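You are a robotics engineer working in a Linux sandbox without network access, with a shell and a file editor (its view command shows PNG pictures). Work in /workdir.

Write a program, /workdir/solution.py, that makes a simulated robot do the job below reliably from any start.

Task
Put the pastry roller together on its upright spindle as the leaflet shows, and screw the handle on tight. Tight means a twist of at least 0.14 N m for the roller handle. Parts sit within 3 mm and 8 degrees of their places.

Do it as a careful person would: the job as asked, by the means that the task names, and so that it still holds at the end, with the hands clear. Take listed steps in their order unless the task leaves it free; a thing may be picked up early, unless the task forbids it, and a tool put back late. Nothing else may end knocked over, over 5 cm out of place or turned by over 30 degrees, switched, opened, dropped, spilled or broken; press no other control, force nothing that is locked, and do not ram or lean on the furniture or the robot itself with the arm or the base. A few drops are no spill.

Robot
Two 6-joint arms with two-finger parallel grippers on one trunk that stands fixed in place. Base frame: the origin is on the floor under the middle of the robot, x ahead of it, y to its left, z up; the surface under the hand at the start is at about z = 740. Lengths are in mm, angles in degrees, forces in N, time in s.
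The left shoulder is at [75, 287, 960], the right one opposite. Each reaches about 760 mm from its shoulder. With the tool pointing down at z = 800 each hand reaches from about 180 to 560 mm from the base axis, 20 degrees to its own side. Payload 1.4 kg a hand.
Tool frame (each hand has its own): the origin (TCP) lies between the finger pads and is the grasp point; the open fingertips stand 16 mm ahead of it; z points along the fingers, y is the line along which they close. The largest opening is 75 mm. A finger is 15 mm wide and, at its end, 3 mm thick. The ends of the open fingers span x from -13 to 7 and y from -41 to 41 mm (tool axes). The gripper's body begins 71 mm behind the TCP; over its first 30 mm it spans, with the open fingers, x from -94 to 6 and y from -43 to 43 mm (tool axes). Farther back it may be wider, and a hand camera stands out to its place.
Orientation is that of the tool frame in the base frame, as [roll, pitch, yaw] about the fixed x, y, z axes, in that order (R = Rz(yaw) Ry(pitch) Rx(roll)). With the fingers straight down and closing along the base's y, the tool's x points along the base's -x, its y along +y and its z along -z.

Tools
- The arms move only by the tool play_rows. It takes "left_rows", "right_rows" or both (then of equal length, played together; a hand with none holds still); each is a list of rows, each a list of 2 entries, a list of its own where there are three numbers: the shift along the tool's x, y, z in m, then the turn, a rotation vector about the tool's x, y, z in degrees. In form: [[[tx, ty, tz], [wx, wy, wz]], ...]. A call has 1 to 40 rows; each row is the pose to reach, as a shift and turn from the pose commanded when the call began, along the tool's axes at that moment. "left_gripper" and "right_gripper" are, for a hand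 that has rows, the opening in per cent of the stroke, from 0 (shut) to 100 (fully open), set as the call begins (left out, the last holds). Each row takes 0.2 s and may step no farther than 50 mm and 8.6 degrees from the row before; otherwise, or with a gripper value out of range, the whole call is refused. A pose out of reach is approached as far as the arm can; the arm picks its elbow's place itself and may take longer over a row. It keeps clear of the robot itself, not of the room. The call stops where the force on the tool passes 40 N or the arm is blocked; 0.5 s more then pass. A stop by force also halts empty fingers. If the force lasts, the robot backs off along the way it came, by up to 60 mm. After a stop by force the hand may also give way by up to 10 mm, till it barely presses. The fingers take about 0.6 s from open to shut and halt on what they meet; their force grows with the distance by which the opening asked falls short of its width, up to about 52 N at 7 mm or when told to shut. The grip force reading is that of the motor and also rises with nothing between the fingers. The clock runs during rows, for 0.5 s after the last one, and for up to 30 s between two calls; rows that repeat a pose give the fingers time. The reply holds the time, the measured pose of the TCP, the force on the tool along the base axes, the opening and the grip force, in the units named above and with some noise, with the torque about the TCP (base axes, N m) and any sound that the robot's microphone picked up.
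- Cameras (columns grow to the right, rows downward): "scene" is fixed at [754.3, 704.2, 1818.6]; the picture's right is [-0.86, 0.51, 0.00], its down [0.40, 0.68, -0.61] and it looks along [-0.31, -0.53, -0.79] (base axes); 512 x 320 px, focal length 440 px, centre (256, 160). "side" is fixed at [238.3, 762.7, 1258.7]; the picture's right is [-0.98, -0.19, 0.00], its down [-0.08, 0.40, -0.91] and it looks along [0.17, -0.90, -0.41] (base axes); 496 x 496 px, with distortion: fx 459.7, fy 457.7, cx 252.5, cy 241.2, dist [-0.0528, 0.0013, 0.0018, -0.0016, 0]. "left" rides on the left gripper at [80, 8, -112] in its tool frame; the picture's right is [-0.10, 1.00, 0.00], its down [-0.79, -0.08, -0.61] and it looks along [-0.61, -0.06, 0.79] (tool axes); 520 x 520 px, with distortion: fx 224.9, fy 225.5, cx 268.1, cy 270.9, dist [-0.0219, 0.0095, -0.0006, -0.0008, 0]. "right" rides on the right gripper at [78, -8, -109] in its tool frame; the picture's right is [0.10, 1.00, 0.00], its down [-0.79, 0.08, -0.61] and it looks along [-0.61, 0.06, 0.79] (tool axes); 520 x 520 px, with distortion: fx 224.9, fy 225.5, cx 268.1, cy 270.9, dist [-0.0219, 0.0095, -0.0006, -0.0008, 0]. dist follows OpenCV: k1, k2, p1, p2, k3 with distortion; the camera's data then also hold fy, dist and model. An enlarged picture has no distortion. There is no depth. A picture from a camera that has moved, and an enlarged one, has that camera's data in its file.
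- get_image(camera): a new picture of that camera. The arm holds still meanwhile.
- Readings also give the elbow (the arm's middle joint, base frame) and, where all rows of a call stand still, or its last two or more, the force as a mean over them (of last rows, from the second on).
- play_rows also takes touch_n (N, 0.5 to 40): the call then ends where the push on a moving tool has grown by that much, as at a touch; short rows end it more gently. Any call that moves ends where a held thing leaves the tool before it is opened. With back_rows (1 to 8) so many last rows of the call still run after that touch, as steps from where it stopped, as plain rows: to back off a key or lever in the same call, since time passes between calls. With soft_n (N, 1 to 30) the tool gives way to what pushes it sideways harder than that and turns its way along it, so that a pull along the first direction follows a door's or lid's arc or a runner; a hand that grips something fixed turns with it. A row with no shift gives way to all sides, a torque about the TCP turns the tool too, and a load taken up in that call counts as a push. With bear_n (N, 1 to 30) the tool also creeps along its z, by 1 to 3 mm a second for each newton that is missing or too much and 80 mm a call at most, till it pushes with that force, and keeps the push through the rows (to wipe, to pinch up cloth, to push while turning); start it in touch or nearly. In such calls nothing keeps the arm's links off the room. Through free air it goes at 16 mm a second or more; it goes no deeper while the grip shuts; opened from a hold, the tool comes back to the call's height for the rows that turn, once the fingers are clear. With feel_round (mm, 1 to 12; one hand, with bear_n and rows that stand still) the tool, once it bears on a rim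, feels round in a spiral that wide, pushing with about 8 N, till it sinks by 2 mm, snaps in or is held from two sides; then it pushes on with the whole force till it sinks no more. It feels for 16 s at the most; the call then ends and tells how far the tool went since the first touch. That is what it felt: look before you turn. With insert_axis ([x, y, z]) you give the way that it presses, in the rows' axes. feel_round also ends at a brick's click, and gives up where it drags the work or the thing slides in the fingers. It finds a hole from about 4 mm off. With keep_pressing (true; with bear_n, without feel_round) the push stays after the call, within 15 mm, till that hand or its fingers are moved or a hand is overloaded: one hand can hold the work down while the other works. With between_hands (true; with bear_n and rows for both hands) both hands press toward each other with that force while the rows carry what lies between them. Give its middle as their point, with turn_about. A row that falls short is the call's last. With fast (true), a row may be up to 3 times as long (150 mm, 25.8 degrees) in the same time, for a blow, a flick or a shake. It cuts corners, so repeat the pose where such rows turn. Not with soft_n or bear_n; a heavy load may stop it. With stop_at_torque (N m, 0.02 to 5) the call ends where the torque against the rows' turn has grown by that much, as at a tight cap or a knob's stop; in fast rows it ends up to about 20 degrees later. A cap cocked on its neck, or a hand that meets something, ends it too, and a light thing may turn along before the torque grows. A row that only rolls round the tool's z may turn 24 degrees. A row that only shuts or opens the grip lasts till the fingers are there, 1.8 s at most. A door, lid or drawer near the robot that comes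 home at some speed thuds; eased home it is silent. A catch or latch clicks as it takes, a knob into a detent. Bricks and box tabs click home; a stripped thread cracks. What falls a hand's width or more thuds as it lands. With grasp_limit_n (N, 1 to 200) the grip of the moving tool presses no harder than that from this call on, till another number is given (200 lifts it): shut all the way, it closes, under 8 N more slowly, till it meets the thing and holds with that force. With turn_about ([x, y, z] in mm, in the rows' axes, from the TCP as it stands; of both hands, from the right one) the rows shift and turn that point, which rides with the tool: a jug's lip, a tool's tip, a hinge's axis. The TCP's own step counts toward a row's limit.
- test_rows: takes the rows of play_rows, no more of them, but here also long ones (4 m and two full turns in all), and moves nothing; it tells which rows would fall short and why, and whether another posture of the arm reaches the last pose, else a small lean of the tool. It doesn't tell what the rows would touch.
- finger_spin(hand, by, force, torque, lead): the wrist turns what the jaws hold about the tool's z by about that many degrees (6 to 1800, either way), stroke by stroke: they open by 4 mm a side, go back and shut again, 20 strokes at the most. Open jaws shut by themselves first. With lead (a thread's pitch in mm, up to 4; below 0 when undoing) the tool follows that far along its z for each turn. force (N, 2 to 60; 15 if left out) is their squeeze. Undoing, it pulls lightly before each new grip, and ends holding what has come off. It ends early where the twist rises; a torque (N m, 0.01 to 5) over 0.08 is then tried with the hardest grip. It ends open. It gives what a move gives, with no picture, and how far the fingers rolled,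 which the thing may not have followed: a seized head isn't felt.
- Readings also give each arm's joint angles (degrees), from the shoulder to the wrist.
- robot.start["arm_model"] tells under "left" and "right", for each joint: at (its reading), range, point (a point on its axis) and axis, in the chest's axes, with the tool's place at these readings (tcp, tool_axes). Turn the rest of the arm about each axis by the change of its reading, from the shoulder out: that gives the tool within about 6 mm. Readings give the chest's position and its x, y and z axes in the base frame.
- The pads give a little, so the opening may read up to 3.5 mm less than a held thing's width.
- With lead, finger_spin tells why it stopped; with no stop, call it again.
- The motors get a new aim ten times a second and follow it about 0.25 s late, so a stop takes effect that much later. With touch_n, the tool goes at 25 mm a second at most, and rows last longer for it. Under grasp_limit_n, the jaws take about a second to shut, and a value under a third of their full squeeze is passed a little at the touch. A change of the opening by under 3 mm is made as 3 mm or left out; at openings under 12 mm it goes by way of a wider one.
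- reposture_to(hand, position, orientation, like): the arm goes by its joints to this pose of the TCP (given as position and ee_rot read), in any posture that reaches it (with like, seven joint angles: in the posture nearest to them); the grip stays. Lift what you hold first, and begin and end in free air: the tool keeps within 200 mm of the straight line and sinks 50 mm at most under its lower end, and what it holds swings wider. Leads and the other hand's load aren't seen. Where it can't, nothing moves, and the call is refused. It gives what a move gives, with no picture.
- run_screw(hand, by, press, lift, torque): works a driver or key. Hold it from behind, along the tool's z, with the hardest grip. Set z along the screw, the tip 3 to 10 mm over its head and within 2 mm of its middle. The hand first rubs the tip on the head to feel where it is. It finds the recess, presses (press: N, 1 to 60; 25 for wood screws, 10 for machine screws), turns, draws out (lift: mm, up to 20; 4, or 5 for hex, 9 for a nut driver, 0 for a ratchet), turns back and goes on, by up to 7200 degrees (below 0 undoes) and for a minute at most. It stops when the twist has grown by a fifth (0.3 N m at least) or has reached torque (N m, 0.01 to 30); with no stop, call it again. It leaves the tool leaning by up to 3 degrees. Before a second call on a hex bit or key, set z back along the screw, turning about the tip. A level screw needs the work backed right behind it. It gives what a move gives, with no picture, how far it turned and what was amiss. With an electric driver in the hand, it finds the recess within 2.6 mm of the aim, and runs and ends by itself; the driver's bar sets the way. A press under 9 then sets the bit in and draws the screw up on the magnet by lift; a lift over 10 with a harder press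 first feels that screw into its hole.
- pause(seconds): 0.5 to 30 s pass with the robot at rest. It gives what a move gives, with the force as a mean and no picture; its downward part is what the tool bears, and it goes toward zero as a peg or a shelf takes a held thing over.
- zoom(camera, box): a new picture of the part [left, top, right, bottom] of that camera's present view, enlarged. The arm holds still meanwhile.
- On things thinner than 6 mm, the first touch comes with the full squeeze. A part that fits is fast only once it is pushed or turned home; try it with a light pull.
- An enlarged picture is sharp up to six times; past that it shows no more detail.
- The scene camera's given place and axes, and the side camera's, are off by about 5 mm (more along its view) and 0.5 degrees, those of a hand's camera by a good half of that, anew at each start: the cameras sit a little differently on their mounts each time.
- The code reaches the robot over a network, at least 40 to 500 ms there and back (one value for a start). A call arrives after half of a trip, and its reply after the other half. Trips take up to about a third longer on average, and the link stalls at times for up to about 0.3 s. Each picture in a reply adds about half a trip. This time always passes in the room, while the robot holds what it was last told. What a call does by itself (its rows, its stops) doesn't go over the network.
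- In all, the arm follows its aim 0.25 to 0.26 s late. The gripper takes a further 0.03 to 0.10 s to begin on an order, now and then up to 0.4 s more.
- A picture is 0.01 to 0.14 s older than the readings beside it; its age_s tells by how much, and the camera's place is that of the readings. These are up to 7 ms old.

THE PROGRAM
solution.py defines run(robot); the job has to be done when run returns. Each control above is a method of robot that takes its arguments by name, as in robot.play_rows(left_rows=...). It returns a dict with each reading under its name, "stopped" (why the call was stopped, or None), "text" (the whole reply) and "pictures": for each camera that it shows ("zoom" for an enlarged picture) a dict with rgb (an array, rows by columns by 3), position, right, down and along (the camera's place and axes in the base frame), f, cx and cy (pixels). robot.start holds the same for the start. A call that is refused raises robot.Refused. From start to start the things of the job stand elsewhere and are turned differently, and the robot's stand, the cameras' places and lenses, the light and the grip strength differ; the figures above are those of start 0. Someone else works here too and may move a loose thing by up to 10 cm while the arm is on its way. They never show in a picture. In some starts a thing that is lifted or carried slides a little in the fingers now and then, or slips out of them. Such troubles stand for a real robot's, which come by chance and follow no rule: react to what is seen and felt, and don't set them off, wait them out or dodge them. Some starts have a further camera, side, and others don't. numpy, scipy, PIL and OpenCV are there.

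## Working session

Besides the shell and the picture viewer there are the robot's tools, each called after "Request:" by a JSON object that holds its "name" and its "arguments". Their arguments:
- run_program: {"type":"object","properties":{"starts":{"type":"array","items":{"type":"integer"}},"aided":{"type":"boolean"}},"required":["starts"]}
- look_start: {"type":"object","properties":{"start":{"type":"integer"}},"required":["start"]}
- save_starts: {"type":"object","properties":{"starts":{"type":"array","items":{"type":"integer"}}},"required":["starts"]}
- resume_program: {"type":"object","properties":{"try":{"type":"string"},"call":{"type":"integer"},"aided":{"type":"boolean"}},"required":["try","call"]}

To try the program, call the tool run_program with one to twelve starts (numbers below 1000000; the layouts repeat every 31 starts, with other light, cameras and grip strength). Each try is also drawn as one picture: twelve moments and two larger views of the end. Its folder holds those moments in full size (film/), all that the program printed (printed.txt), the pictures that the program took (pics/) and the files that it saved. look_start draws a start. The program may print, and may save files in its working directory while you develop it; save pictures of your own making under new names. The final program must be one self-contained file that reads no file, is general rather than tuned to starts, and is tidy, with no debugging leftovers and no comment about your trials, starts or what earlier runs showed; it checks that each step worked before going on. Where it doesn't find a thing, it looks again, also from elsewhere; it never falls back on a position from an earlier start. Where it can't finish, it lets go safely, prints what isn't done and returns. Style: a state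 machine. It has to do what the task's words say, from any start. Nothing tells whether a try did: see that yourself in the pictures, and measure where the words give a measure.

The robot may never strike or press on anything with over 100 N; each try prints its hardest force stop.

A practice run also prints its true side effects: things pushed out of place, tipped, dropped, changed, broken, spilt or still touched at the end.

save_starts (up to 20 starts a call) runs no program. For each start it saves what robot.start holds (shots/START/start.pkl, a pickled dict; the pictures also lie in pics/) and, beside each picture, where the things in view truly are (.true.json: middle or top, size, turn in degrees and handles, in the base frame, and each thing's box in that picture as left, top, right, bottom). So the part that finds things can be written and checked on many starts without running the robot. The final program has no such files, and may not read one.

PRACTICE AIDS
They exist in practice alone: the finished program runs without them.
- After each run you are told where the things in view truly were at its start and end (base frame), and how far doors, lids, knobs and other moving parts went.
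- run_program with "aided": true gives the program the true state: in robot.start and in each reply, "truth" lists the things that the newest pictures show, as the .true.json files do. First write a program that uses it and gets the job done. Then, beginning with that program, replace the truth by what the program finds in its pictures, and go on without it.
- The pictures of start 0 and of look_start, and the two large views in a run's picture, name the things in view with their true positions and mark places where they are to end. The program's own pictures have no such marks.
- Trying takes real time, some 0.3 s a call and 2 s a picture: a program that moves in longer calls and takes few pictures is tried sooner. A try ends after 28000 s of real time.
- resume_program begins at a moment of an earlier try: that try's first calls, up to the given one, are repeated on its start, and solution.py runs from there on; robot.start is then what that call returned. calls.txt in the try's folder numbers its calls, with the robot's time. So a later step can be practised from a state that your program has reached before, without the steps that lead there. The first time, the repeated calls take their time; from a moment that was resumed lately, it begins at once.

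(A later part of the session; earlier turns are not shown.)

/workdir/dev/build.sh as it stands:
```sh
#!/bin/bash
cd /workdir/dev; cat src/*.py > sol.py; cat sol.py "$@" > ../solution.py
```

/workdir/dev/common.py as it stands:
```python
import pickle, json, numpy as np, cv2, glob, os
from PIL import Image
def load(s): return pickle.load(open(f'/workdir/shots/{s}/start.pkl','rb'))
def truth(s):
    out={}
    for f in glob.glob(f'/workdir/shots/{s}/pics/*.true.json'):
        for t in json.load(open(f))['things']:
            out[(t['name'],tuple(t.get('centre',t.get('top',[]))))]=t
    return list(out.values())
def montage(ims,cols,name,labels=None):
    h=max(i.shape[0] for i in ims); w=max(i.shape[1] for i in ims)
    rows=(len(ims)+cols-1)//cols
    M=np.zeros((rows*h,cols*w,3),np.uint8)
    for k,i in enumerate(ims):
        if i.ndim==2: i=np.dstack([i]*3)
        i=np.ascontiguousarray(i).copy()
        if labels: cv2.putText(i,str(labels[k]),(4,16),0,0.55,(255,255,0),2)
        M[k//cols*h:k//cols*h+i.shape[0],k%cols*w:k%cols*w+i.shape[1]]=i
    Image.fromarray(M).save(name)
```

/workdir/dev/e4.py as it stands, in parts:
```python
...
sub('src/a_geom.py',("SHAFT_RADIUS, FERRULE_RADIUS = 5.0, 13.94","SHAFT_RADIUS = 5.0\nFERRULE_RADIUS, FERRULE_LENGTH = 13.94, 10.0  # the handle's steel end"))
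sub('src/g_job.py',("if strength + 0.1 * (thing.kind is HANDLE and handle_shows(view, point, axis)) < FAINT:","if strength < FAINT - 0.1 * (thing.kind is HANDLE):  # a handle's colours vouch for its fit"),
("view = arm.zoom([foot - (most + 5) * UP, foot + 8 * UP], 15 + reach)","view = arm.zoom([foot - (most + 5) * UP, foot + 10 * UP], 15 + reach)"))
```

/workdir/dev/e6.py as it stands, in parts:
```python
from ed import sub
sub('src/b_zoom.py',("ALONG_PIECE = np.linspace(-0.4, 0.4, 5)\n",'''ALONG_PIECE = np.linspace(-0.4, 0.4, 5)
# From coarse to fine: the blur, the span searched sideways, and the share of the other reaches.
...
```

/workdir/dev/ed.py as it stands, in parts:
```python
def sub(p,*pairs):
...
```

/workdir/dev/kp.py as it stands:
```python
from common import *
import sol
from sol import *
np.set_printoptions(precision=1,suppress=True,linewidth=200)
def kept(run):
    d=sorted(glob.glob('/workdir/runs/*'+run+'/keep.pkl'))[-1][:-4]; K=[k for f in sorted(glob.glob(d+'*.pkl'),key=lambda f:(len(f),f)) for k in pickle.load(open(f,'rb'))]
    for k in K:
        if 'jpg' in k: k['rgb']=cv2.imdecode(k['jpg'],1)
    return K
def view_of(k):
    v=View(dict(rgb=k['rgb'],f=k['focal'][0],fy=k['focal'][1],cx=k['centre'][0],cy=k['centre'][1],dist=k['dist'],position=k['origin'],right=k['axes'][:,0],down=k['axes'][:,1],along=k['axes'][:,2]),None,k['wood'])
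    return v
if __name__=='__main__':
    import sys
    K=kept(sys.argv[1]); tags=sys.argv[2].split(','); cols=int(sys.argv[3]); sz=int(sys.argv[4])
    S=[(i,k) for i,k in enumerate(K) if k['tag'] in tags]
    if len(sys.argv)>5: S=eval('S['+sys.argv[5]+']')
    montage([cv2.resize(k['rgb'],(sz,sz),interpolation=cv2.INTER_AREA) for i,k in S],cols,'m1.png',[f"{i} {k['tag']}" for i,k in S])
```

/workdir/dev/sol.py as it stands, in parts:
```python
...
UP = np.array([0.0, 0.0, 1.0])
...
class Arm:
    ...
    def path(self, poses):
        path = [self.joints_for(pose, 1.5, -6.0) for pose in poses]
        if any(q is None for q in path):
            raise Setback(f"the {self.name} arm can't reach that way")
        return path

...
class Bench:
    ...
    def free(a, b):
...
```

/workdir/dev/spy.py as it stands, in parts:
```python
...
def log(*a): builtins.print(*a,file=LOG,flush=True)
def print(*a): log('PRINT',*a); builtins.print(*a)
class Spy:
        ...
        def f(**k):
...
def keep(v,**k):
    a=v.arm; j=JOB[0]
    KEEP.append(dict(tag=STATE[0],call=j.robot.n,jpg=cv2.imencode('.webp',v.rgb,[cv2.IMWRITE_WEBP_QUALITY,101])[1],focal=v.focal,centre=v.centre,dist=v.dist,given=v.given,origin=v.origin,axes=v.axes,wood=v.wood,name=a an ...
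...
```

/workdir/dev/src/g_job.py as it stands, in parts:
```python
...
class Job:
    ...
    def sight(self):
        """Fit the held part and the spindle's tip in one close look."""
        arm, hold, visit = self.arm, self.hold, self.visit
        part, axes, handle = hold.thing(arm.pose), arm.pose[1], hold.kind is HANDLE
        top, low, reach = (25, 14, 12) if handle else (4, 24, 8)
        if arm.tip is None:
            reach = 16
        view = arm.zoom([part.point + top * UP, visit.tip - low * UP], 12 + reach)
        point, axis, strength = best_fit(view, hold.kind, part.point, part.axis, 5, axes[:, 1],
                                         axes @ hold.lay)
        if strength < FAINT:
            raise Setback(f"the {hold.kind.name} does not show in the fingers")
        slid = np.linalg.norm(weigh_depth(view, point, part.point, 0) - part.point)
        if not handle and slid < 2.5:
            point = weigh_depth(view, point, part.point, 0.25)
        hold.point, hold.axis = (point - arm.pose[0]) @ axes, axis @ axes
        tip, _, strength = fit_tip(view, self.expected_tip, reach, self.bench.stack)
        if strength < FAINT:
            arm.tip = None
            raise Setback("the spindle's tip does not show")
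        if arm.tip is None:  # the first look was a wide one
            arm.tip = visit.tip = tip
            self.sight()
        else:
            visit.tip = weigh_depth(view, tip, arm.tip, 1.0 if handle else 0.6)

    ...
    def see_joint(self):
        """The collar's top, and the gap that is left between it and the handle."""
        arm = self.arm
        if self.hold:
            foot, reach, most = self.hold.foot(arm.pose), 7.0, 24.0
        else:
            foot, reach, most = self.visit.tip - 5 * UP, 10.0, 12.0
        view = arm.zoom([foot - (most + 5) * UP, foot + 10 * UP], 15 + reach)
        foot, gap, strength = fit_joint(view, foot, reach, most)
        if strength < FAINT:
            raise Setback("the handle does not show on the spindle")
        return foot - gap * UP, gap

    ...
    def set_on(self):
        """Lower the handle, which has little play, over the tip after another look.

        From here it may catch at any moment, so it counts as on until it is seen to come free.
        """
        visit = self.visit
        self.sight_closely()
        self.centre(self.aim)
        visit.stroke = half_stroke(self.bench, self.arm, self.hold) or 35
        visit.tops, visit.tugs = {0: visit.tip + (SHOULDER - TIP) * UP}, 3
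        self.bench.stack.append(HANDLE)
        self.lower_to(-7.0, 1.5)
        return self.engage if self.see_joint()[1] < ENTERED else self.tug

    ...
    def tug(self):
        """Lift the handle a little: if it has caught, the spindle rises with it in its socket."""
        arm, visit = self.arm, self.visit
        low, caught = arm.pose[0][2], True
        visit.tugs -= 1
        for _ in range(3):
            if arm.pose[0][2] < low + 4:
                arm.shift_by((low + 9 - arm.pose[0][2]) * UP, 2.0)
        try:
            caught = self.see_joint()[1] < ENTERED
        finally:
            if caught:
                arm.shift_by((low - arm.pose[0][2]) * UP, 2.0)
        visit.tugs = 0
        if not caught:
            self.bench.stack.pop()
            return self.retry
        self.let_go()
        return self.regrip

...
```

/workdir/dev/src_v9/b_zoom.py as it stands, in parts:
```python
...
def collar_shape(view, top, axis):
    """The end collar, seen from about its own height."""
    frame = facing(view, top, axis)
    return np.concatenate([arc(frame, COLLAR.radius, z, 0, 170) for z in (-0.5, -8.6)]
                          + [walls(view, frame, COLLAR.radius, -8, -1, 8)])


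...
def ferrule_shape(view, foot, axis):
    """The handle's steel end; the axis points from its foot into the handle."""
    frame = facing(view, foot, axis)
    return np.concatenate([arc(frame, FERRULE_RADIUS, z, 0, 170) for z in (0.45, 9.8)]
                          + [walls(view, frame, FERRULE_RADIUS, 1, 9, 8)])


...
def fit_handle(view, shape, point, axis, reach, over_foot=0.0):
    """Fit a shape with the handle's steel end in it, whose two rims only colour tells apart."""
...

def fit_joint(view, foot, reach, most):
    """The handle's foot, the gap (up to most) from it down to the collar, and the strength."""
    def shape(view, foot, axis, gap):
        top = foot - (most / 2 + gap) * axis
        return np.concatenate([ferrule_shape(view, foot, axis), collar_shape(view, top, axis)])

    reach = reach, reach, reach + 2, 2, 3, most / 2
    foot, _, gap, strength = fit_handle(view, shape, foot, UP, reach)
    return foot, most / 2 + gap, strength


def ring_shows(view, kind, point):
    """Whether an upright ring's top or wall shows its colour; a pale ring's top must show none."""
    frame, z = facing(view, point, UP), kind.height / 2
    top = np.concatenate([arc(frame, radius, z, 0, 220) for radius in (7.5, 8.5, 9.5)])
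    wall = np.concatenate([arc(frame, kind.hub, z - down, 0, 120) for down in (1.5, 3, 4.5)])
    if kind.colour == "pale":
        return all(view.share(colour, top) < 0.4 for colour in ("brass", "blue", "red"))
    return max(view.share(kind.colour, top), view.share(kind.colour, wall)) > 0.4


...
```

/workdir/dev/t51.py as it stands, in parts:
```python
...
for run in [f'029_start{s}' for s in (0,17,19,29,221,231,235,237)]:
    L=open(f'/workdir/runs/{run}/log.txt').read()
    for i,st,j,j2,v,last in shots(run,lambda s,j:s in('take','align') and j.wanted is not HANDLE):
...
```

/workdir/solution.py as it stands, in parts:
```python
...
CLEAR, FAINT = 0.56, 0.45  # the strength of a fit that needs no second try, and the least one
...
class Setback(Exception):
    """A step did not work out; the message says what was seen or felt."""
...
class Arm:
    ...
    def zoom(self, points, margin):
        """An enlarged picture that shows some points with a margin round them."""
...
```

```bash
cd /workdir/dev; cat > /tmp/e.py <<'EOF'
import sys; sys.path.insert(0,'/workdir/dev')
from ed import sub
sub('src/g_job.py',('"""Lift the handle a little: if it has caught, the spindle rises with it in its socket."""','"""Pull lightly on the handle, and see whether it stays on the thread or comes free."""'),
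('''        From here it may catch at any moment, so it counts as on until it is seen to come free.
''','''        It may then catch at any moment and would lift the spindle out of its socket, so it
        counts as on until it is seen to come free.
'''))
sub('src/b_zoom.py',(('''def fit_joint(view, foot, reach, most):''','''def ring_shows'''),
'''def fit_joint(view, foot, reach, most):
    """The handle's foot, the gap (up to most) from it down to the collar, and the strength."""
    middle = (1.2 + most) / 2  # even a seated handle leaves a gap

    def shape(view, foot, axis, wider):
        top = foot - (middle + wider) * axis
        return np.concatenate([ferrule_shape(view, foot, axis), collar_shape(view, top, axis)])

    reach = reach, reach, reach + 2, 2, 3, most - middle
    foot, _, wider, strength = fit_handle(view, shape, foot, UP, reach)
    return foot, middle + wider, strength


'''))
EOF
python3 /tmp/e.py; ./build.sh; python3 lint.py
cat > t79.py <<'EOF'
from kp import *
import re,ast,time,sys
from multiprocessing import Pool
def one(run):
    K=kept(run); out=[]
    for l in open(f'/workdir/runs/{run}/log.txt'):
        m=re.match(r'\s+joint #(\d+).* gap (\S+) s (\S+) F',l)
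        if not m or '[([' not in l: continue
        T=ast.literal_eval(l[l.index('[(['):]); H=[t for t in T if t[0][2]>950]
        if not H: continue
        k=K[int(m[1])]; held=k['tag'] in('enter','engage','tug','set_on'); foot=np.array(H[0][0])-37.5*UP
        t=time.process_time(); r=fit_joint(view_of(k),foot,*((7.,24.) if held else (10.,12.)))
        out.append((run,int(m[1]),k['tag'],H[0][0][2]-985,float(m[2]),float(m[3]),round(r[1],1),round(float(r[2]),2),round(time.process_time()-t,1)))
    return out
runs=[f.split('/')[-2] for f in sorted(glob.glob('/workdir/runs/03[01356]_start*/keep.pkl'))]
with Pool(4) as p: R=sum(p.map(one,runs),[])
print(len(R),'time',np.median([r[8] for r in R]),max(r[8] for r in R),'min s',min(r[7] for r in R))
for r in R:
    if abs(r[6]-r[3])>1.2 or r[7]<0.5 or abs(r[4]-r[3])>1.7: print(r)
EOF
timeout 560 python3 t79.py
```

```text
2027 lines; [(100, 0), (104, 0), (108, 0), (110, 0)]
168 time 2.4 4.1 min s 0.0
('030_start17', 86, 'engage', 10.0, 6.9, 0.71, np.float64(7.0), 0.72, 2.5)
('030_start319', 77, 'engage', 8.0, 7.3, 0.68, np.float64(6.5), 0.69, 3.1)
('030_start322', 75, 'engage', 7.0, 7.0, 0.66, np.float64(18.5), 0.57, 2.6)
('030_start338', 73, 'enter', 10.0, 11.6, 0.68, np.float64(11.6), 0.67, 2.6)
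('031_start357', 102, 'enter', 7.0, 16.5, 0.61, np.float64(7.3), 0.73, 4.0)
('031_start357', 106, 'enter', 12.0, 18.4, 0.58, np.float64(8.7), 0.53, 2.5)
('031_start357', 109, 'enter', 11.0, 18.1, 0.61, np.float64(9.5), 0.58, 2.8)
('031_start357', 112, 'enter', 11.0, 18.1, 0.61, np.float64(9.7), 0.55, 2.7)
('031_start357', 116, 'enter', 11.0, 18.1, 0.59, np.float64(9.3), 0.52, 2.6)
('031_start357', 119, 'enter', 7.0, 16.5, 0.59, np.float64(7.4), 0.72, 2.7)
('031_start357', 122, 'enter', 12.0, 2.4, 0.61, np.float64(9.5), 0.53, 2.5)
('031_start357', 123, 'engage', 3.0, 2.3, 0.54, np.float64(13.1), 0.55, 2.9)
('031_start363', 96, 'engage', 8.0, 7.1, 0.7, np.float64(12.1), 0.0, 2.3)
('031_start364', 73, 'engage', 7.0, 7.0, 0.74, np.float64(4.9), 0.61, 2.3)
('035_start1440', 9, 'regrip', 7.0, -0.3, 0.61, np.float64(7.5), 0.64, 1.8)
```

```bash
cd /workdir/dev; grep -h -A1 "^engage" ../runs/0[23][79013]_start*/log.txt | grep joint | sed 's/ gap.*//; s/ *joint #[0-9]* //' | tr '\n' ' '; echo
cat > t80.py <<'EOF'
from kp import *
import re,ast,time,sys
from multiprocessing import Pool
def one(run):
    K=kept(run); out=[]; rng=np.random.default_rng(1)
    for l in open(f'/workdir/runs/{run}/log.txt'):
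        m=re.match(r'\s+joint #(\d+) \[(.*)\] gap (\S+) s (\S+) F',l)
        if not m or '[([' not in l or '357' in run: continue
        T=ast.literal_eval(l[l.index('[(['):]); H=[t for t in T if t[0][2]>950]; k=K[int(m[1])]
        if not H or k['tag'] not in('engage','tug'): continue
        v=view_of(k); foot=np.array(H[0][0])-37.5*UP; best=fit_joint(v,foot,14.,12. if float(m[3])<9 else 24.)
        shift=np.array(m[2].split(),float); res=[]
        for g in (best[0]-shift,best[0]-1.6*shift,foot):
            r=fit_joint(v,g,7.,24.); r2=fit_joint(v,r[0],7.,24.); res.append((round(float(r[1]),1),round(float(r[2]),2),round(float(r2[1]),1),round(float(r2[2]),2)))
        out.append((run,int(m[1]),float(m[3]),round(float(best[1]),1),round(float(best[2]),2),best[0]-foot,res))
    return out
runs=[f.split('/')[-2] for f in sorted(glob.glob('/workdir/runs/03[01356]_start*/keep.pkl'))]
with Pool(4) as p: R=sum(p.map(one,runs,1),[])
print(len(R))
for r in R:
    if any(abs(x[0]-r[2])>1 or abs(x[2]-r[2])>1 for x in r[6]): print(*r)
EOF
timeout 570 python3 t80.py
```

```text
[ 2.   2.3 -0.2] [ 1.3 -0.1  0.3] [ 3.3 -0.7 -0.1] [-2.4  1.  -0.3] [1.7 7.  0.8] [ 4.4 -2.  -0.7] [-8.8  3.1 -0.2] [ 0.3 -2.6  0.8] [ 0.2 -3.   0.2] [ 4.1 -1.8 -0.2] [ 3.4 -1.3 -0.8] [-8.9  4.2  0.2] [ 0.3  0.1 -0.1] [-6.   2.9 -0.4] [ 4.2 -1.6  1.2] [ 3.1 -1.1  0. ] [ 4.9 -0.6 -0.1] [ 3.1 -1.9 -0.7] [-10.7   3.4   0.5] [-0.   0.2 -0.3] [-4.6  3.6 -0.5] [ 0.7  0.2 -0.1] [-1.5  1.3  2.3] [ 4.7 -2.7  0.1] [ 5.6 -1.1  0.2] [ 6.6 -1.8 -0.5] [-8.   2.8 -0.4] [ 1.7 11.1  0.2] [ 5.9 -1.1  0.1] [ 3.2 -1.7  0.1] [ 3.3 -1.8  0.3] 
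33
030_start322 75 7.0 6.9 0.67 [ 6.9 -2.   4. ] [(6.9, 0.67, 7.0, 0.66), (6.9, 0.67, 7.0, 0.67), (18.5, 0.57, 6.9, 0.67)]
031_start363 96 7.1 7.1 0.7 [ 3.9 -0.8  9.3] [(7.2, 0.7, 7.2, 0.7), (7.1, 0.7, 7.1, 0.7), (12.1, 0.0, 12.6, 0.0)]
031_start364 73 7.0 7.0 0.74 [ 1.1 -1.5  8.2] [(7.0, 0.75, 7.0, 0.74), (7.0, 0.75, 7.0, 0.74), (4.9, 0.61, 7.0, 0.74)]
```

```bash
cd /workdir/dev; cat > /tmp/e.py <<'EOF'
import sys; sys.path.insert(0,'/workdir/dev')
from ed import sub
sub('src/g_job.py',(('''        arm = self.arm
        if self.hold:
            foot, reach, most''','''        if strength < FAINT:
            raise Setback("the handle does not show on the spindle")'''),
'''        arm = self.arm
        foot, most = (self.hold.foot(arm.pose), 24) if self.hold else (self.visit.tip - 5 * UP, 12)
        view = arm.zoom([foot - (most + 5) * UP, foot + 10 * UP], 25)
        foot, gap, strength = fit_joint(view, foot, 10, most)
'''))
EOF
python3 /tmp/e.py; ./build.sh; python3 lint.py; cp ../solution.py solution_037.py; grep -n "def see_joint" -A10 ../solution.py; grep -c "truth\|pickle\|open(\|FAULT" ../solution.py
```

```text
2024 lines; [(100, 0), (104, 0), (108, 0), (110, 0)]
1851:    def see_joint(self):
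1852-        """The collar's top, and the gap that is left between it and the handle."""
1853-        arm = self.arm
1854-        foot, most = (self.hold.foot(arm.pose), 24) if self.hold else (self.visit.tip - 5 * UP, 12)
1855-        view = arm.zoom([foot - (most + 5) * UP, foot + 10 * UP], 25)
1856-        foot, gap, strength = fit_joint(view, foot, 10, most)
1857-        if strength < FAINT:
1858-            raise Setback("the handle does not show on the spindle")
1859-        return foot - gap * UP, gap
1860-
1861-    def swing(self, end, step, height=4.0):
0
```

Request:
{"name": "run_program", "arguments": {"starts": [3107,3139,3172,3205,3237,3270,3308,3340,3374,3393,3427,3461]}}

```text
start 3107: the program ran to its end; ended at 1278 s after 860 calls; force stops 0; side effects: none; picture: runs/037_start3107/film.png
truly, at the start (base frame, mm): crimping wheel middle [334.0, 170.0, 746.0], turned 170.0 degrees; long spacer middle [632.0, -257.0, 749.0], turned 99.0 degrees; spiked wheel middle [422.0, 213.0, 746.0], turned 170.0 degrees; short spacer middle [295.0, 18.0, 745.0], turned -179.0 degrees; spiked wheel middle [564.0, 235.0, 746.0], turned -2.0 degrees; short spacer middle [489.0, -257.0, 745.0], turned 54.0 degrees; spiked wheel middle [442.0, 310.0, 746.0], turned -1.0 degrees; long spacer middle [465.0, -175.0, 749.0], turned 130.0 degrees; crimping wheel middle [368.0, -19.0, 746.0], turned 111.0 degrees; end collar middle [400.0, -120.0, 744.0], turned 40.0 degrees; roller handle middle [546.0, -50.0, 754.0], turned -88.0 degrees; short card divider middle [427.0, 490.0, 766.0], turned 0.0 degrees; short card divider middle [427.0, 454.0, 766.0], turned 0.0 degrees; short card divider middle [427.0, 418.0, 766.0], turned 0.0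 degrees; divider stand middle [427.0, 436.0, 750.0], turned -90.0 degrees; long card divider middle [427.0, 382.0, 766.0], turned 0.0 degrees
truly, at the end (base frame, mm): crimping wheel middle [468.0, 51.0, 932.0], turned 150.0 degrees; long spacer middle [468.0, 51.0, 917.0], turned 122.0 degrees; spiked wheel middle [468.0, 51.0, 859.0], turned 139.0 degrees; short spacer middle [468.0, 51.0, 870.0], turned -164.0 degrees; spiked wheel middle [468.0, 51.0, 881.0], turned -39.0 degrees; short spacer middle [468.0, 51.0, 891.0], turned 76.0 degrees; spiked wheel middle [468.0, 51.0, 902.0], turned -107.0 degrees; long spacer middle [468.0, 51.0, 844.0], turned 137.0 degrees; crimping wheel middle [468.0, 52.0, 829.0], turned 111.0 degrees; end collar middle [468.0, 51.0, 943.0], turned 45.0 degrees; roller handle middle [468.0, 51.0, 987.0], turned -124.0 degrees; long card divider middle [427.0, 382.0, 766.0], turned 0.0 degrees; short card divider middle [427.0, 418.0, 766.0], turned 0.0 degrees; short card divider middle [427.0, 454.0, 766.0], turned 0.0 degrees; divider stand middle [427.0, 436.0, 750.0], turned -90.0 degrees; short card divider middle [427.0, 490.0, 766.0], turned 0.0 degrees
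Setback: the handle does not show on the spindle.
Setback: the handle does not show on the spindle.
The roller is assembled and its handle is tight.

start 3139: the program ran to its end; ended at 890 s after 610 calls; force stops 0; side effects: none; picture: runs/037_start3139/film.png
truly, at the start (base frame, mm): crimping wheel middle [311.0, -125.0, 746.0], turned -177.0 degrees; long spacer middle [513.0, 60.0, 749.0], turned -52.0 degrees; spiked wheel middle [576.0, -87.0, 746.0], turned 92.0 degrees; short spacer middle [631.0, -31.0, 745.0], turned 45.0 degrees; spiked wheel middle [618.0, -195.0, 746.0], turned 23.0 degrees; short spacer middle [553.0, -191.0, 745.0], turned -6.0 degrees; spiked wheel middle [389.0, -18.0, 746.0], turned -92.0 degrees; long spacer middle [383.0, -227.0, 749.0], turned -157.0 degrees; crimping wheel middle [377.0, 191.0, 746.0], turned 136.0 degrees; end collar middle [499.0, -204.0, 744.0], turned 66.0 degrees; roller handle middle [426.0, -193.0, 754.0], turned 13.0 degrees; roller spindle middle [487.0, -49.0, 853.0], turned -95.0 degrees; long card divider middle [473.0, 284.0, 766.0], turned -5.0 degrees; short card divider middle [476.0, 320.0, 766.0], turned -5.0 degrees; divider stand middle [477.0, 338.0, 750.0], turned -95.0 degrees; short card divider middle [479.0, 356.0, 766.0], turned -5.0 degrees
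truly, at the end (base frame, mm): crimping wheel middle [487.0, -49.0, 829.0], turned 163.0 degrees; long spacer middle [487.0, -49.0, 844.0], turned -71.0 degrees; spiked wheel middle [487.0, -49.0, 902.0], turned 101.0 degrees; short spacer middle [487.0, -49.0, 891.0], turned 36.0 degrees; spiked wheel middle [487.0, -49.0, 881.0], turned 36.0 degrees; short spacer middle [487.0, -49.0, 870.0], turned 7.0 degrees; spiked wheel middle [487.0, -49.0, 859.0], turned -79.0 degrees; long spacer middle [487.0, -49.0, 917.0], turned 175.0 degrees; crimping wheel middle [487.0, -49.0, 932.0], turned 102.0 degrees; end collar middle [487.0, -49.0, 943.0], turned 91.0 degrees; roller handle middle [487.0, -49.0, 987.0], turned -151.0 degrees; short card divider middle [476.0, 320.0, 766.0], turned -5.0 degrees; long card divider middle [473.0, 284.0, 766.0], turned -5.0 degrees; short card divider middle [479.0, 356.0, 766.0], turned -5.0 degrees; short card divider middle [482.0, 391.0, 766.0], turned -5.0 degrees; divider stand middle [477.0, 338.0, 750.0], turned -95.0 degrees
The roller is assembled and its handle is tight.

start 3172: the program ran to its end; ended at 1023 s after 682 calls; force stops 0; side effects: none; picture: runs/037_start3172/film.png
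truly, at the start (base frame, mm): crimping wheel middle [373.0, 35.0, 746.0], turned -29.0 degrees; long spacer middle [422.0, -281.0, 749.0], turned -105.0 degrees; spiked wheel middle [383.0, 141.0, 746.0], turned -138.0 degrees; short spacer middle [601.0, -104.0, 745.0], turned -21.0 degrees; spiked wheel middle [579.0, 172.0, 746.0], turned 138.0 degrees; short spacer middle [515.0, 130.0, 745.0], turned 11.0 degrees; spiked wheel middle [260.0, -85.0, 746.0], turned 4.0 degrees; long spacer middle [445.0, -184.0, 749.0], turned -147.0 degrees; crimping wheel middle [343.0, -112.0, 746.0], turned -9.0 degrees; end collar middle [283.0, -167.0, 744.0], turned 22.0 degrees; roller handle middle [533.0, -165.0, 754.0], turned 16.0 degrees; long card divider middle [389.0, 261.0, 766.0], turned 2.0 degrees; short card divider middle [387.0, 297.0, 766.0], turned 2.0 degrees; short card divider middle [386.0, 333.0, 766.0], turned 2.0 degrees; divider stand middle [386.0, 315.0, 750.0], turned -88.0 degrees; roller spindle middle [443.0, -68.0, 853.0], turned -88.0 degrees
truly, at the end (base frame, mm): crimping wheel middle [443.0, -68.0, 932.0], turned -55.0 degrees; long spacer middle [443.0, -68.0, 917.0], turned -81.0 degrees; spiked wheel middle [443.0, -68.0, 859.0], turned -164.0 degrees; short spacer middle [443.0, -68.0, 891.0], turned -10.0 degrees; spiked wheel middle [443.0, -68.0, 881.0], turned 104.0 degrees; short spacer middle [443.0, -68.0, 870.0], turned -13.0 degrees; spiked wheel middle [443.0, -68.0, 902.0], turned 90.0 degrees; long spacer middle [443.0, -68.0, 844.0], turned -143.0 degrees; crimping wheel middle [443.0, -68.0, 829.0], turned -17.0 degrees; end collar middle [443.0, -68.0, 943.0], turned -6.0 degrees; roller handle middle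 [443.0, -68.0, 987.0], turned -152.0 degrees; short card divider middle [386.0, 333.0, 766.0], turned 2.0 degrees; short card divider middle [387.0, 297.0, 766.0], turned 2.0 degrees; short card divider middle [384.0, 369.0, 766.0], turned 2.0 degrees; long card divider middle [389.0, 261.0, 766.0], turned 2.0 degrees; divider stand middle [386.0, 315.0, 750.0], turned -88.0 degrees
The roller is assembled and its handle is tight.

start 3205: the program ran to its end; ended at 1149 s after 700 calls; force stops 0; side effects: none; picture: runs/037_start3205/film.png
truly, at the start (base frame, mm): crimping wheel middle [365.0, 29.0, 746.0], turned -114.0 degrees; long spacer middle [271.0, -218.0, 749.0], turned -93.0 degrees; spiked wheel middle [359.0, 207.0, 746.0], turned 78.0 degrees; short spacer middle [279.0, 97.0, 745.0], turned -41.0 degrees; spiked wheel middle [501.0, 246.0, 746.0], turned -94.0 degrees; short spacer middle [477.0, -56.0, 745.0], turned -64.0 degrees; spiked wheel middle [346.0, 129.0, 746.0], turned -93.0 degrees; long spacer middle [514.0, -146.0, 749.0], turned 82.0 degrees; crimping wheel middle [469.0, 169.0, 746.0], turned 5.0 degrees; end collar middle [560.0, 26.0, 744.0], turned -89.0 degrees; roller handle middle [567.0, 194.0, 754.0], turned 98.0 degrees; long card divider middle [441.0, 366.0, 766.0], turned -6.0 degrees; short card divider middle [445.0, 401.0, 766.0], turned -6.0 degrees; short card divider middle [449.0, 437.0, 766.0], turned -6.0 degrees; divider stand middle [447.0, 419.0, 750.0], turned -96.0 degrees; roller spindle middle [448.0, 32.0, 853.0], turned -96.0 degrees
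truly, at the end (base frame, mm): crimping wheel middle [448.0, 32.0, 932.0], turned -102.0 degrees; long spacer middle [448.0, 32.0, 917.0], turned -70.0 degrees; spiked wheel middle [448.0, 32.0, 902.0], turned 57.0 degrees; short spacer middle [448.0, 33.0, 870.0], turned -71.0 degrees; spiked wheel middle [448.0, 32.0, 859.0], turned -128.0 degrees; short spacer middle [448.0, 32.0, 891.0], turned -118.0 degrees; spiked wheel middle [448.0, 33.0, 881.0], turned -101.0 degrees; long spacer middle [448.0, 32.0, 844.0], turned 102.0 degrees; crimping wheel middle [448.0, 33.0, 829.0], turned -21.0 degrees; end collar middle [448.0, 32.0, 943.0], turned -94.0 degrees; roller handle middle [448.0, 32.0, 987.0], turned 140.0 degrees; long card divider middle [441.0, 366.0, 766.0], turned -6.0 degrees; short card divider middle [445.0, 401.0, 766.0], turned -6.0 degrees; short card divider middle [449.0, 437.0, 766.0], turned -6.0 degrees; divider stand middle [447.0, 419.0, 750.0], turned -96.0 degrees; short card divider middle [452.0, 473.0, 766.0], turned -6.0 degrees
The roller is assembled and its handle is tight.

start 3237: the program ran to its end; ended at 928 s after 631 calls; force stops 0; side effects: none; picture: runs/037_start3237/film.png
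truly, at the start (base frame, mm): crimping wheel middle [405.0, 84.0, 746.0], turned -155.0 degrees; long spacer middle [248.0, -151.0, 749.0], turned -112.0 degrees; spiked wheel middle [252.0, 34.0, 746.0], turned 51.0 degrees; short spacer middle [506.0, -241.0, 745.0], turned -46.0 degrees; spiked wheel middle [524.0, -142.0, 746.0], turned -35.0 degrees; short spacer middle [501.0, -61.0, 745.0], turned -152.0 degrees; spiked wheel middle [324.0, -188.0, 746.0], turned -8.0 degrees; long spacer middle [236.0, -255.0, 749.0], turned 13.0 degrees; crimping wheel middle [326.0, -281.0, 746.0], turned 37.0 degrees; end collar middle [449.0, -444.0, 744.0], turned -87.0 degrees; roller handle middle [461.0, -340.0, 754.0], turned -45.0 degrees; short card divider middle [408.0, 287.0, 766.0], turned -4.0 degrees; short card divider middle [410.0, 323.0, 766.0], turned -4.0 degrees; short card divider middle [405.0, 251.0, 766.0], turned -4.0 degrees; roller spindle middle [419.0, -117.0, 853.0], turned -94.0 degrees; long card divider middle [403.0, 216.0, 766.0], turned -4.0 degrees
truly, at the end (base frame, mm): crimping wheel middle [420.0, -118.0, 829.0], turned -178.0 degrees; long spacer middle [419.0, -118.0, 844.0], turned -153.0 degrees; spiked wheel middle [419.0, -118.0, 902.0], turned -16.0 degrees; short spacer middle [420.0, -118.0, 870.0], turned -29.0 degrees; spiked wheel middle [420.0, -117.0, 859.0], turned -28.0 degrees; short spacer middle [419.0, -118.0, 891.0], turned -117.0 degrees; spiked wheel middle [419.0, -118.0, 881.0], turned -1.0 degrees; long spacer middle [419.0, -118.0, 917.0], turned 124.0 degrees; crimping wheel middle [419.0, -118.0, 932.0], turned 38.0 degrees; end collar middle [419.0, -118.0, 943.0], turned -44.0 degrees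; roller handle middle [419.0, -117.0, 987.0], turned -141.0 degrees; short card divider middle [408.0, 287.0, 766.0], turned -4.0 degrees; short card divider middle [410.0, 323.0, 766.0], turned -4.0 degrees; short card divider middle [405.0, 251.0, 766.0], turned -4.0 degrees; long card divider middle [403.0, 216.0, 766.0], turned -4.0 degrees; divider stand middle [407.0, 269.0, 750.0], turned -94.0 degrees
The roller is assembled and its handle is tight.

start 3270: the program ran to its end; ended at 1126 s after 729 calls; force stops 0; side effects: none; picture: runs/037_start3270/film.png
truly, at the start (base frame, mm): crimping wheel middle [264.0, -61.0, 746.0], turned 124.0 degrees; long spacer middle [317.0, -170.0, 749.0], turned -97.0 degrees; spiked wheel middle [256.0, 36.0, 746.0], turned -24.0 degrees; short spacer middle [449.0, -156.0, 745.0], turned 167.0 degrees; spiked wheel middle [456.0, -64.0, 746.0], turned -97.0 degrees; short spacer middle [526.0, 103.0, 745.0], turned -175.0 degrees; spiked wheel middle [262.0, 250.0, 746.0], turned 46.0 degrees; long spacer middle [445.0, -240.0, 749.0], turned -78.0 degrees; crimping wheel middle [293.0, 147.0, 746.0], turned 55.0 degrees; end collar middle [543.0, -90.0, 744.0], turned -163.0 degrees; roller handle middle [541.0, 14.0, 754.0], turned -58.0 degrees; roller spindle middle [402.0, 44.0, 853.0], turned -84.0 degrees; long card divider middle [325.0, 368.0, 766.0], turned 6.0 degrees; short card divider middle [321.0, 404.0, 766.0], turned 6.0 degrees; divider stand middle [319.0, 422.0, 750.0], turned -84.0 degrees; short card divider middle [317.0, 440.0, 766.0], turned 6.0 degrees
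truly, at the end (base frame, mm): crimping wheel middle [402.0, 44.0, 829.0], turned 146.0 degrees; long spacer middle [402.0, 44.0, 917.0], turned -88.0 degrees; spiked wheel middle [402.0, 44.0, 881.0], turned -62.0 degrees; short spacer middle [402.0, 44.0, 870.0], turned -170.0 degrees; spiked wheel middle [402.0, 44.0, 859.0], turned -84.0 degrees; short spacer middle [402.0, 44.0, 891.0], turned 170.0 degrees; spiked wheel middle [402.0, 44.0, 902.0], turned 20.0 degrees; long spacer middle [402.0, 43.0, 844.0], turned -39.0 degrees; crimping wheel middle [402.0, 44.0, 932.0], turned 36.0 degrees; end collar middle [402.0, 44.0, 943.0], turned -144.0 degrees; roller handle middle [402.0, 44.0, 987.0], turned -166.0 degrees; long card divider middle [325.0, 368.0, 766.0], turned 6.0 degrees; short card divider middle [321.0, 404.0, 766.0], turned 6.0 degrees; short card divider middle [317.0, 440.0, 766.0], turned 6.0 degrees; divider stand middle [319.0, 422.0, 750.0], turned -84.0 degrees; short card divider middle [313.0, 475.0, 766.0], turned 6.0 degrees
The roller is assembled and its handle is tight.

start 3308: the program ran to its end; ended at 1028 s after 686 calls; force stops 0; side effects: none; picture: runs/037_start3308/film.png
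truly, at the start (base frame, mm): crimping wheel middle [519.0, -16.0, 746.0], turned -44.0 degrees; long spacer middle [497.0, -172.0, 749.0], turned -130.0 degrees; spiked wheel middle [522.0, 203.0, 746.0], turned 162.0 degrees; short spacer middle [306.0, 69.0, 745.0], turned 119.0 degrees; spiked wheel middle [333.0, 164.0, 746.0], turned -118.0 degrees; short spacer middle [445.0, 184.0, 745.0], turned -111.0 degrees; spiked wheel middle [310.0, 320.0, 746.0], turned 35.0 degrees; long spacer middle [505.0, -108.0, 749.0], turned -33.0 degrees; crimping wheel middle [563.0, 84.0, 746.0], turned -75.0 degrees; end collar middle [377.0, 42.0, 744.0], turned 8.0 degrees; roller handle middle [325.0, -77.0, 754.0], turned 133.0 degrees; roller spindle middle [451.0, 60.0, 853.0], turned -91.0 degrees; long card divider middle [419.0, 392.0, 766.0], turned -1.0 degrees; short card divider middle [419.0, 428.0, 766.0], turned -1.0 degrees; short card divider middle [420.0, 464.0, 766.0], turned -1.0 degrees; divider stand middle [420.0, 446.0, 750.0], turned -91.0 degrees
truly, at the end (base frame, mm): crimping wheel middle [451.0, 61.0, 932.0], turned -66.0 degrees; long spacer middle [451.0, 61.0, 844.0], turned -101.0 degrees; spiked wheel middle [451.0, 61.0, 859.0], turned 142.0 degrees; short spacer middle [451.0, 61.0, 891.0], turned 127.0 degrees; spiked wheel middle [451.0, 61.0, 881.0], turned -125.0 degrees; short spacer middle [451.0, 61.0, 870.0], turned -127.0 degrees; spiked wheel middle [451.0, 61.0, 902.0], turned -42.0 degrees; long spacer middle [451.0, 61.0, 917.0], turned -17.0 degrees; crimping wheel middle [451.0, 61.0, 829.0], turned -81.0 degrees; end collar middle [451.0, 61.0, 943.0], turned 27.0 degrees; roller handle middle [451.0, 61.0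, 987.0], turned -150.0 degrees; long card divider middle [419.0, 392.0, 766.0], turned -1.0 degrees; short card divider middle [419.0, 428.0, 766.0], turned -1.0 degrees; short card divider middle [420.0, 464.0, 766.0], turned -1.0 degrees; divider stand middle [420.0, 446.0, 750.0], turned -91.0 degrees; short card divider middle [421.0, 500.0, 766.0], turned -1.0 degrees
The roller is assembled and its handle is tight.

start 3340: the program ran to its end; ended at 997 s after 643 calls; force stops 0; side effects: none; picture: runs/037_start3340/film.png
truly, at the start (base frame, mm): crimping wheel middle [284.0, -152.0, 746.0], turned -120.0 degrees; long spacer middle [458.0, -237.0, 749.0], turned 145.0 degrees; spiked wheel middle [458.0, 225.0, 746.0], turned -3.0 degrees; short spacer middle [544.0, -9.0, 745.0], turned 130.0 degrees; spiked wheel middle [499.0, 126.0, 746.0], turned 156.0 degrees; short spacer middle [361.0, -108.0, 745.0], turned 53.0 degrees; spiked wheel middle [340.0, 289.0, 746.0], turned 45.0 degrees; long spacer middle [237.0, 0.0, 749.0], turned 91.0 degrees; crimping wheel middle [315.0, 15.0, 746.0], turned 68.0 degrees; end collar middle [290.0, -65.0, 744.0], turned 52.0 degrees; roller handle middle [462.0, -148.0, 754.0], turned -69.0 degrees; roller spindle middle [413.0, 33.0, 853.0], turned -86.0 degrees; long card divider middle [352.0, 360.0, 766.0], turned 4.0 degrees; short card divider middle [349.0, 396.0, 766.0], turned 4.0 degrees; divider stand middle [348.0, 414.0, 750.0], turned -86.0 degrees; short card divider middle [347.0, 432.0, 766.0], turned 4.0 degrees
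truly, at the end (base frame, mm): crimping wheel middle [413.0, 33.0, 932.0], turned -101.0 degrees; long spacer middle [413.0, 33.0, 844.0], turned 174.0 degrees; spiked wheel middle [413.0, 33.0, 859.0], turned -37.0 degrees; short spacer middle [413.0, 33.0, 891.0], turned 129.0 degrees; spiked wheel middle [413.0, 33.0, 881.0], turned 132.0 degrees; short spacer middle [413.0, 33.0, 870.0], turned 58.0 degrees; spiked wheel middle [413.0, 33.0, 902.0], turned -12.0 degrees; long spacer middle [413.0, 33.0, 917.0], turned 38.0 degrees; crimping wheel middle [413.0, 33.0, 829.0], turned 52.0 degrees; end collar middle [413.0, 33.0, 943.0], turned 64.0 degrees; roller handle middle [413.0, 33.0, 987.0], turned -139.0 degrees; long card divider middle [352.0, 360.0, 766.0], turned 4.0 degrees; short card divider middle [349.0, 396.0, 766.0], turned 4.0 degrees; short card divider middle [347.0, 432.0, 766.0], turned 4.0 degrees; divider stand middle [348.0, 414.0, 750.0], turned -86.0 degrees; short card divider middle [345.0, 468.0, 766.0], turned 4.0 degrees
The roller is assembled and its handle is tight.

start 3374: the program ran to its end; ended at 1111 s after 762 calls; force stops 0; side effects: none; picture: runs/037_start3374/film.png
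truly, at the start (base frame, mm): crimping wheel middle [227.0, 33.0, 746.0], turned -27.0 degrees; long spacer middle [555.0, -173.0, 749.0], turned 73.0 degrees; spiked wheel middle [520.0, 190.0, 746.0], turned -149.0 degrees; short spacer middle [302.0, 33.0, 745.0], turned 105.0 degrees; spiked wheel middle [524.0, 55.0, 746.0], turned -44.0 degrees; short spacer middle [459.0, -198.0, 745.0], turned 139.0 degrees; spiked wheel middle [319.0, 288.0, 746.0], turned 162.0 degrees; long spacer middle [290.0, -166.0, 749.0], turned 155.0 degrees; crimping wheel middle [389.0, 180.0, 746.0], turned 96.0 degrees; end collar middle [286.0, -44.0, 744.0], turned 166.0 degrees; roller handle middle [327.0, -246.0, 754.0], turned 33.0 degrees; long card divider middle [375.0, 354.0, 766.0], turned -3.0 degrees; short card divider middle [377.0, 390.0, 766.0], turned -3.0 degrees; roller spindle middle [398.0, 22.0, 853.0], turned -93.0 degrees; short card divider middle [379.0, 426.0, 766.0], turned -3.0 degrees; divider stand middle [378.0, 408.0, 750.0], turned -93.0 degrees
truly, at the end (base frame, mm): crimping wheel middle [398.0, 22.0, 932.0], turned -26.0 degrees; long spacer middle [398.0, 22.0, 917.0], turned 131.0 degrees; spiked wheel middle [398.0, 22.0, 859.0], turned -175.0 degrees; short spacer middle [398.0, 22.0, 891.0], turned 70.0 degrees; spiked wheel middle [398.0, 22.0, 881.0], turned -51.0 degrees; short spacer middle [398.0, 22.0, 870.0], turned 164.0 degrees; spiked wheel middle [398.0, 21.0, 902.0], turned 85.0 degrees; long spacer middle [398.0, 22.0, 844.0], turned 174.0 degrees; crimping wheel middle [398.0, 22.0, 829.0], turned 72.0 degrees; end collar middle [398.0, 22.0, 943.0], turned -180.0 degrees; roller handle middle [398.0, 22.0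, 987.0], turned -144.0 degrees; long card divider middle [375.0, 354.0, 766.0], turned -3.0 degrees; short card divider middle [377.0, 390.0, 766.0], turned -3.0 degrees; short card divider middle [379.0, 426.0, 766.0], turned -3.0 degrees; divider stand middle [378.0, 408.0, 750.0], turned -93.0 degrees; short card divider middle [380.0, 462.0, 766.0], turned -3.0 degrees
Setback: the fingers stand 0.0 mm apart and hold no spiked wheel.
Setback: the left arm would fall short of a pose.
The roller is assembled and its handle is tight.

start 3393: the program ran to its end; ended at 1242 s after 697 calls; force stops 0; side effects: none; picture: runs/037_start3393/film.png
truly, at the start (base frame, mm): crimping wheel middle [532.0, 90.0, 746.0], turned 72.0 degrees; long spacer middle [496.0, 10.0, 749.0], turned 161.0 degrees; spiked wheel middle [387.0, -116.0, 746.0], turned -166.0 degrees; short spacer middle [639.0, -270.0, 745.0], turned -35.0 degrees; spiked wheel middle [405.0, -20.0, 746.0], turned -115.0 degrees; short spacer middle [671.0, -398.0, 745.0], turned 65.0 degrees; spiked wheel middle [578.0, -23.0, 746.0], turned -28.0 degrees; long spacer middle [515.0, -244.0, 749.0], turned 172.0 degrees; crimping wheel middle [388.0, -308.0, 746.0], turned 29.0 degrees; end collar middle [693.0, -1.0, 744.0], turned -85.0 degrees; roller handle middle [540.0, -362.0, 754.0], turned 5.0 degrees; roller spindle middle [527.0, -127.0, 853.0], turned -92.0 degrees; short card divider middle [506.0, 313.0, 766.0], turned -2.0 degrees; short card divider middle [505.0, 277.0, 766.0], turned -2.0 degrees; short card divider middle [503.0, 241.0, 766.0], turned -2.0 degrees; divider stand middle [504.0, 259.0, 750.0], turned -92.0 degrees
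truly, at the end (base frame, mm): crimping wheel middle [528.0, -127.0, 932.0], turned 45.0 degrees; long spacer middle [527.0, -127.0, 917.0], turned 137.0 degrees; spiked wheel middle [528.0, -127.0, 859.0], turned 179.0 degrees; short spacer middle [527.0, -127.0, 870.0], turned -23.0 degrees; spiked wheel middle [527.0, -127.0, 881.0], turned -142.0 degrees; short spacer middle [528.0, -127.0, 891.0], turned 88.0 degrees; spiked wheel middle [527.0, -127.0, 902.0], turned -39.0 degrees; long spacer middle [528.0, -127.0, 844.0], turned -178.0 degrees; crimping wheel middle [528.0, -127.0, 829.0], turned 46.0 degrees; end collar middle [528.0, -127.0, 943.0], turned -127.0 degrees; roller handle middle [527.0, -127.0, 987.0], turned -147.0 degrees; short card divider middle [506.0, 313.0, 766.0], turned -2.0 degrees; short card divider middle [505.0, 277.0, 766.0], turned -2.0 degrees; short card divider middle [503.0, 241.0, 766.0], turned -2.0 degrees; long card divider middle [501.0, 205.0, 766.0], turned -2.0 degrees; divider stand middle [504.0, 259.0, 750.0], turned -92.0 degrees
The roller is assembled and its handle is tight.

start 3427: the program ran to its end; ended at 1482 s after 754 calls; force stops 0; side effects: none; picture: runs/037_start3427/film.png
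truly, at the start (base frame, mm): crimping wheel middle [250.0, 94.0, 746.0], turned 27.0 degrees; long spacer middle [206.0, -119.0, 749.0], turned 24.0 degrees; spiked wheel middle [249.0, -26.0, 746.0], turned -179.0 degrees; short spacer middle [511.0, -132.0, 745.0], turned 21.0 degrees; spiked wheel middle [254.0, 195.0, 746.0], turned 167.0 degrees; short spacer middle [309.0, -18.0, 745.0], turned 17.0 degrees; spiked wheel middle [404.0, 223.0, 746.0], turned 121.0 degrees; long spacer middle [460.0, -28.0, 749.0], turned -177.0 degrees; crimping wheel middle [428.0, 121.0, 746.0], turned 13.0 degrees; end collar middle [312.0, -134.0, 744.0], turned -92.0 degrees; roller handle middle [285.0, -214.0, 754.0], turned 113.0 degrees; roller spindle middle [384.0, -42.0, 853.0], turned -88.0 degrees; long card divider middle [333.0, 287.0, 766.0], turned 2.0 degrees; short card divider middle [332.0, 323.0, 766.0], turned 2.0 degrees; short card divider middle [331.0, 359.0, 766.0], turned 2.0 degrees; divider stand middle [332.0, 341.0, 750.0], turned -88.0 degrees
truly, at the end (base frame, mm): crimping wheel middle [384.0, -42.0, 932.0], turned -28.0 degrees; long spacer middle [384.0, -42.0, 917.0], turned -46.0 degrees; spiked wheel middle [384.0, -42.0, 902.0], turned 98.0 degrees; short spacer middle [384.0, -42.0, 870.0], turned 31.0 degrees; spiked wheel middle [384.0, -42.0, 881.0], turned 108.0 degrees; short spacer middle [384.0, -42.0, 891.0], turned 17.0 degrees; spiked wheel middle [384.0, -42.0, 859.0], turned 85.0 degrees; long spacer middle [384.0, -42.0, 844.0], turned -163.0 degrees; crimping wheel middle [384.0, -42.0, 829.0], turned -13.0 degrees; end collar middle [384.0, -42.0, 943.0], turned -95.0 degrees; roller handle middle [384.0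, -42.0, 987.0], turned -144.0 degrees; short card divider middle [332.0, 323.0, 766.0], turned 2.0 degrees; long card divider middle [333.0, 287.0, 766.0], turned 2.0 degrees; short card divider middle [331.0, 359.0, 766.0], turned 2.0 degrees; short card divider middle [330.0, 395.0, 766.0], turned 2.0 degrees; divider stand middle [332.0, 341.0, 750.0], turned -88.0 degrees
Setback: the crimping wheel does not show where it was seen.
The roller is assembled and its handle is tight.

start 3461: the program ran to its end; ended at 1487 s after 743 calls; force stops 0; side effects: none; picture: runs/037_start3461/film.png
truly, at the start (base frame, mm): crimping wheel middle [371.0, 168.0, 746.0], turned 18.0 degrees; long spacer middle [454.0, -238.0, 749.0], turned 76.0 degrees; spiked wheel middle [502.0, -74.0, 746.0], turned 124.0 degrees; short spacer middle [662.0, -70.0, 745.0], turned 47.0 degrees; spiked wheel middle [566.0, 197.0, 746.0], turned 12.0 degrees; short spacer middle [567.0, -188.0, 745.0], turned 34.0 degrees; spiked wheel middle [434.0, 263.0, 746.0], turned 29.0 degrees; long spacer middle [502.0, -192.0, 749.0], turned 119.0 degrees; crimping wheel middle [385.0, -17.0, 746.0], turned 56.0 degrees; end collar middle [635.0, 140.0, 744.0], turned 28.0 degrees; roller handle middle [733.0, 162.0, 754.0], turned -163.0 degrees; roller spindle middle [553.0, 48.0, 853.0], turned -89.0 degrees; long card divider middle [509.0, 378.0, 766.0], turned 1.0 degrees; short card divider middle [509.0, 414.0, 766.0], turned 1.0 degrees; divider stand middle [508.0, 432.0, 750.0], turned -89.0 degrees; short card divider middle [508.0, 450.0, 766.0], turned 1.0 degrees
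truly, at the end (base frame, mm): crimping wheel middle [553.0, 48.0, 932.0], turned 44.0 degrees; long spacer middle [553.0, 48.0, 917.0], turned 114.0 degrees; spiked wheel middle [553.0, 48.0, 902.0], turned 133.0 degrees; short spacer middle [553.0, 48.0, 891.0], turned 61.0 degrees; spiked wheel middle [553.0, 48.0, 881.0], turned -6.0 degrees; short spacer middle [553.0, 48.0, 870.0], turned 53.0 degrees; spiked wheel middle [553.0, 48.0, 859.0], turned 5.0 degrees; long spacer middle [553.0, 48.0, 844.0], turned 140.0 degrees; crimping wheel middle [553.0, 48.0, 829.0], turned 104.0 degrees; end collar middle [553.0, 48.0, 943.0], turned 15.0 degrees; roller handle middle [553.0, 48.0, 987.0], turned -180.0 degrees; long card divider middle [509.0, 378.0, 766.0], turned 1.0 degrees; short card divider middle [509.0, 414.0, 766.0], turned 1.0 degrees; short card divider middle [508.0, 450.0, 766.0], turned 1.0 degrees
Setback: the roller handle does not show where it was seen.
The roller is assembled and its handle is tight.
```

```bash
cd /workdir/runs/037_start3107; python3 - <<'EOF'
import cv2,numpy as np,glob
fs=sorted(glob.glob('pics/*_zoom.png'))[-10:]
ims=[]
for f in fs:
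    im=cv2.resize(cv2.imread(f),(220,220),interpolation=cv2.INTER_AREA); cv2.putText(im,f[5:8],(5,22),0,0.7,(0,0,255),2); ims.append(im)
d='../037_start3374/pics/'; sc=sorted(glob.glob(d+'*_scene.png')); print([s[-13:] for s in sc])
allp=sorted(f for f in glob.glob(d+'*.png')); i=allp.index(sc[2]); j=max(k for k in range(i) if 'zoom' in allp[k])
for f in allp[j-1:j+2]+[sc[2]]+[next(p for p in allp[i:] if 'zoom' in p)]:
    im=cv2.resize(cv2.imread(f),(220,220),interpolation=cv2.INTER_AREA); cv2.putText(im,'3374 '+f[len(d):len(d)+3],(5,22),0,0.6,(0,0,255),2); ims.append(im)
cv2.imwrite('/tmp/m.png',np.vstack([np.hstack(ims[i:i+5]) for i in(0,5,10)]))
EOF
cmp /workdir/solution.py /workdir/runs/037_start3107/solution.py && echo same
```

```text
['000_scene.png', '008_scene.png', '297_scene.png', '504_scene.png']
same
```

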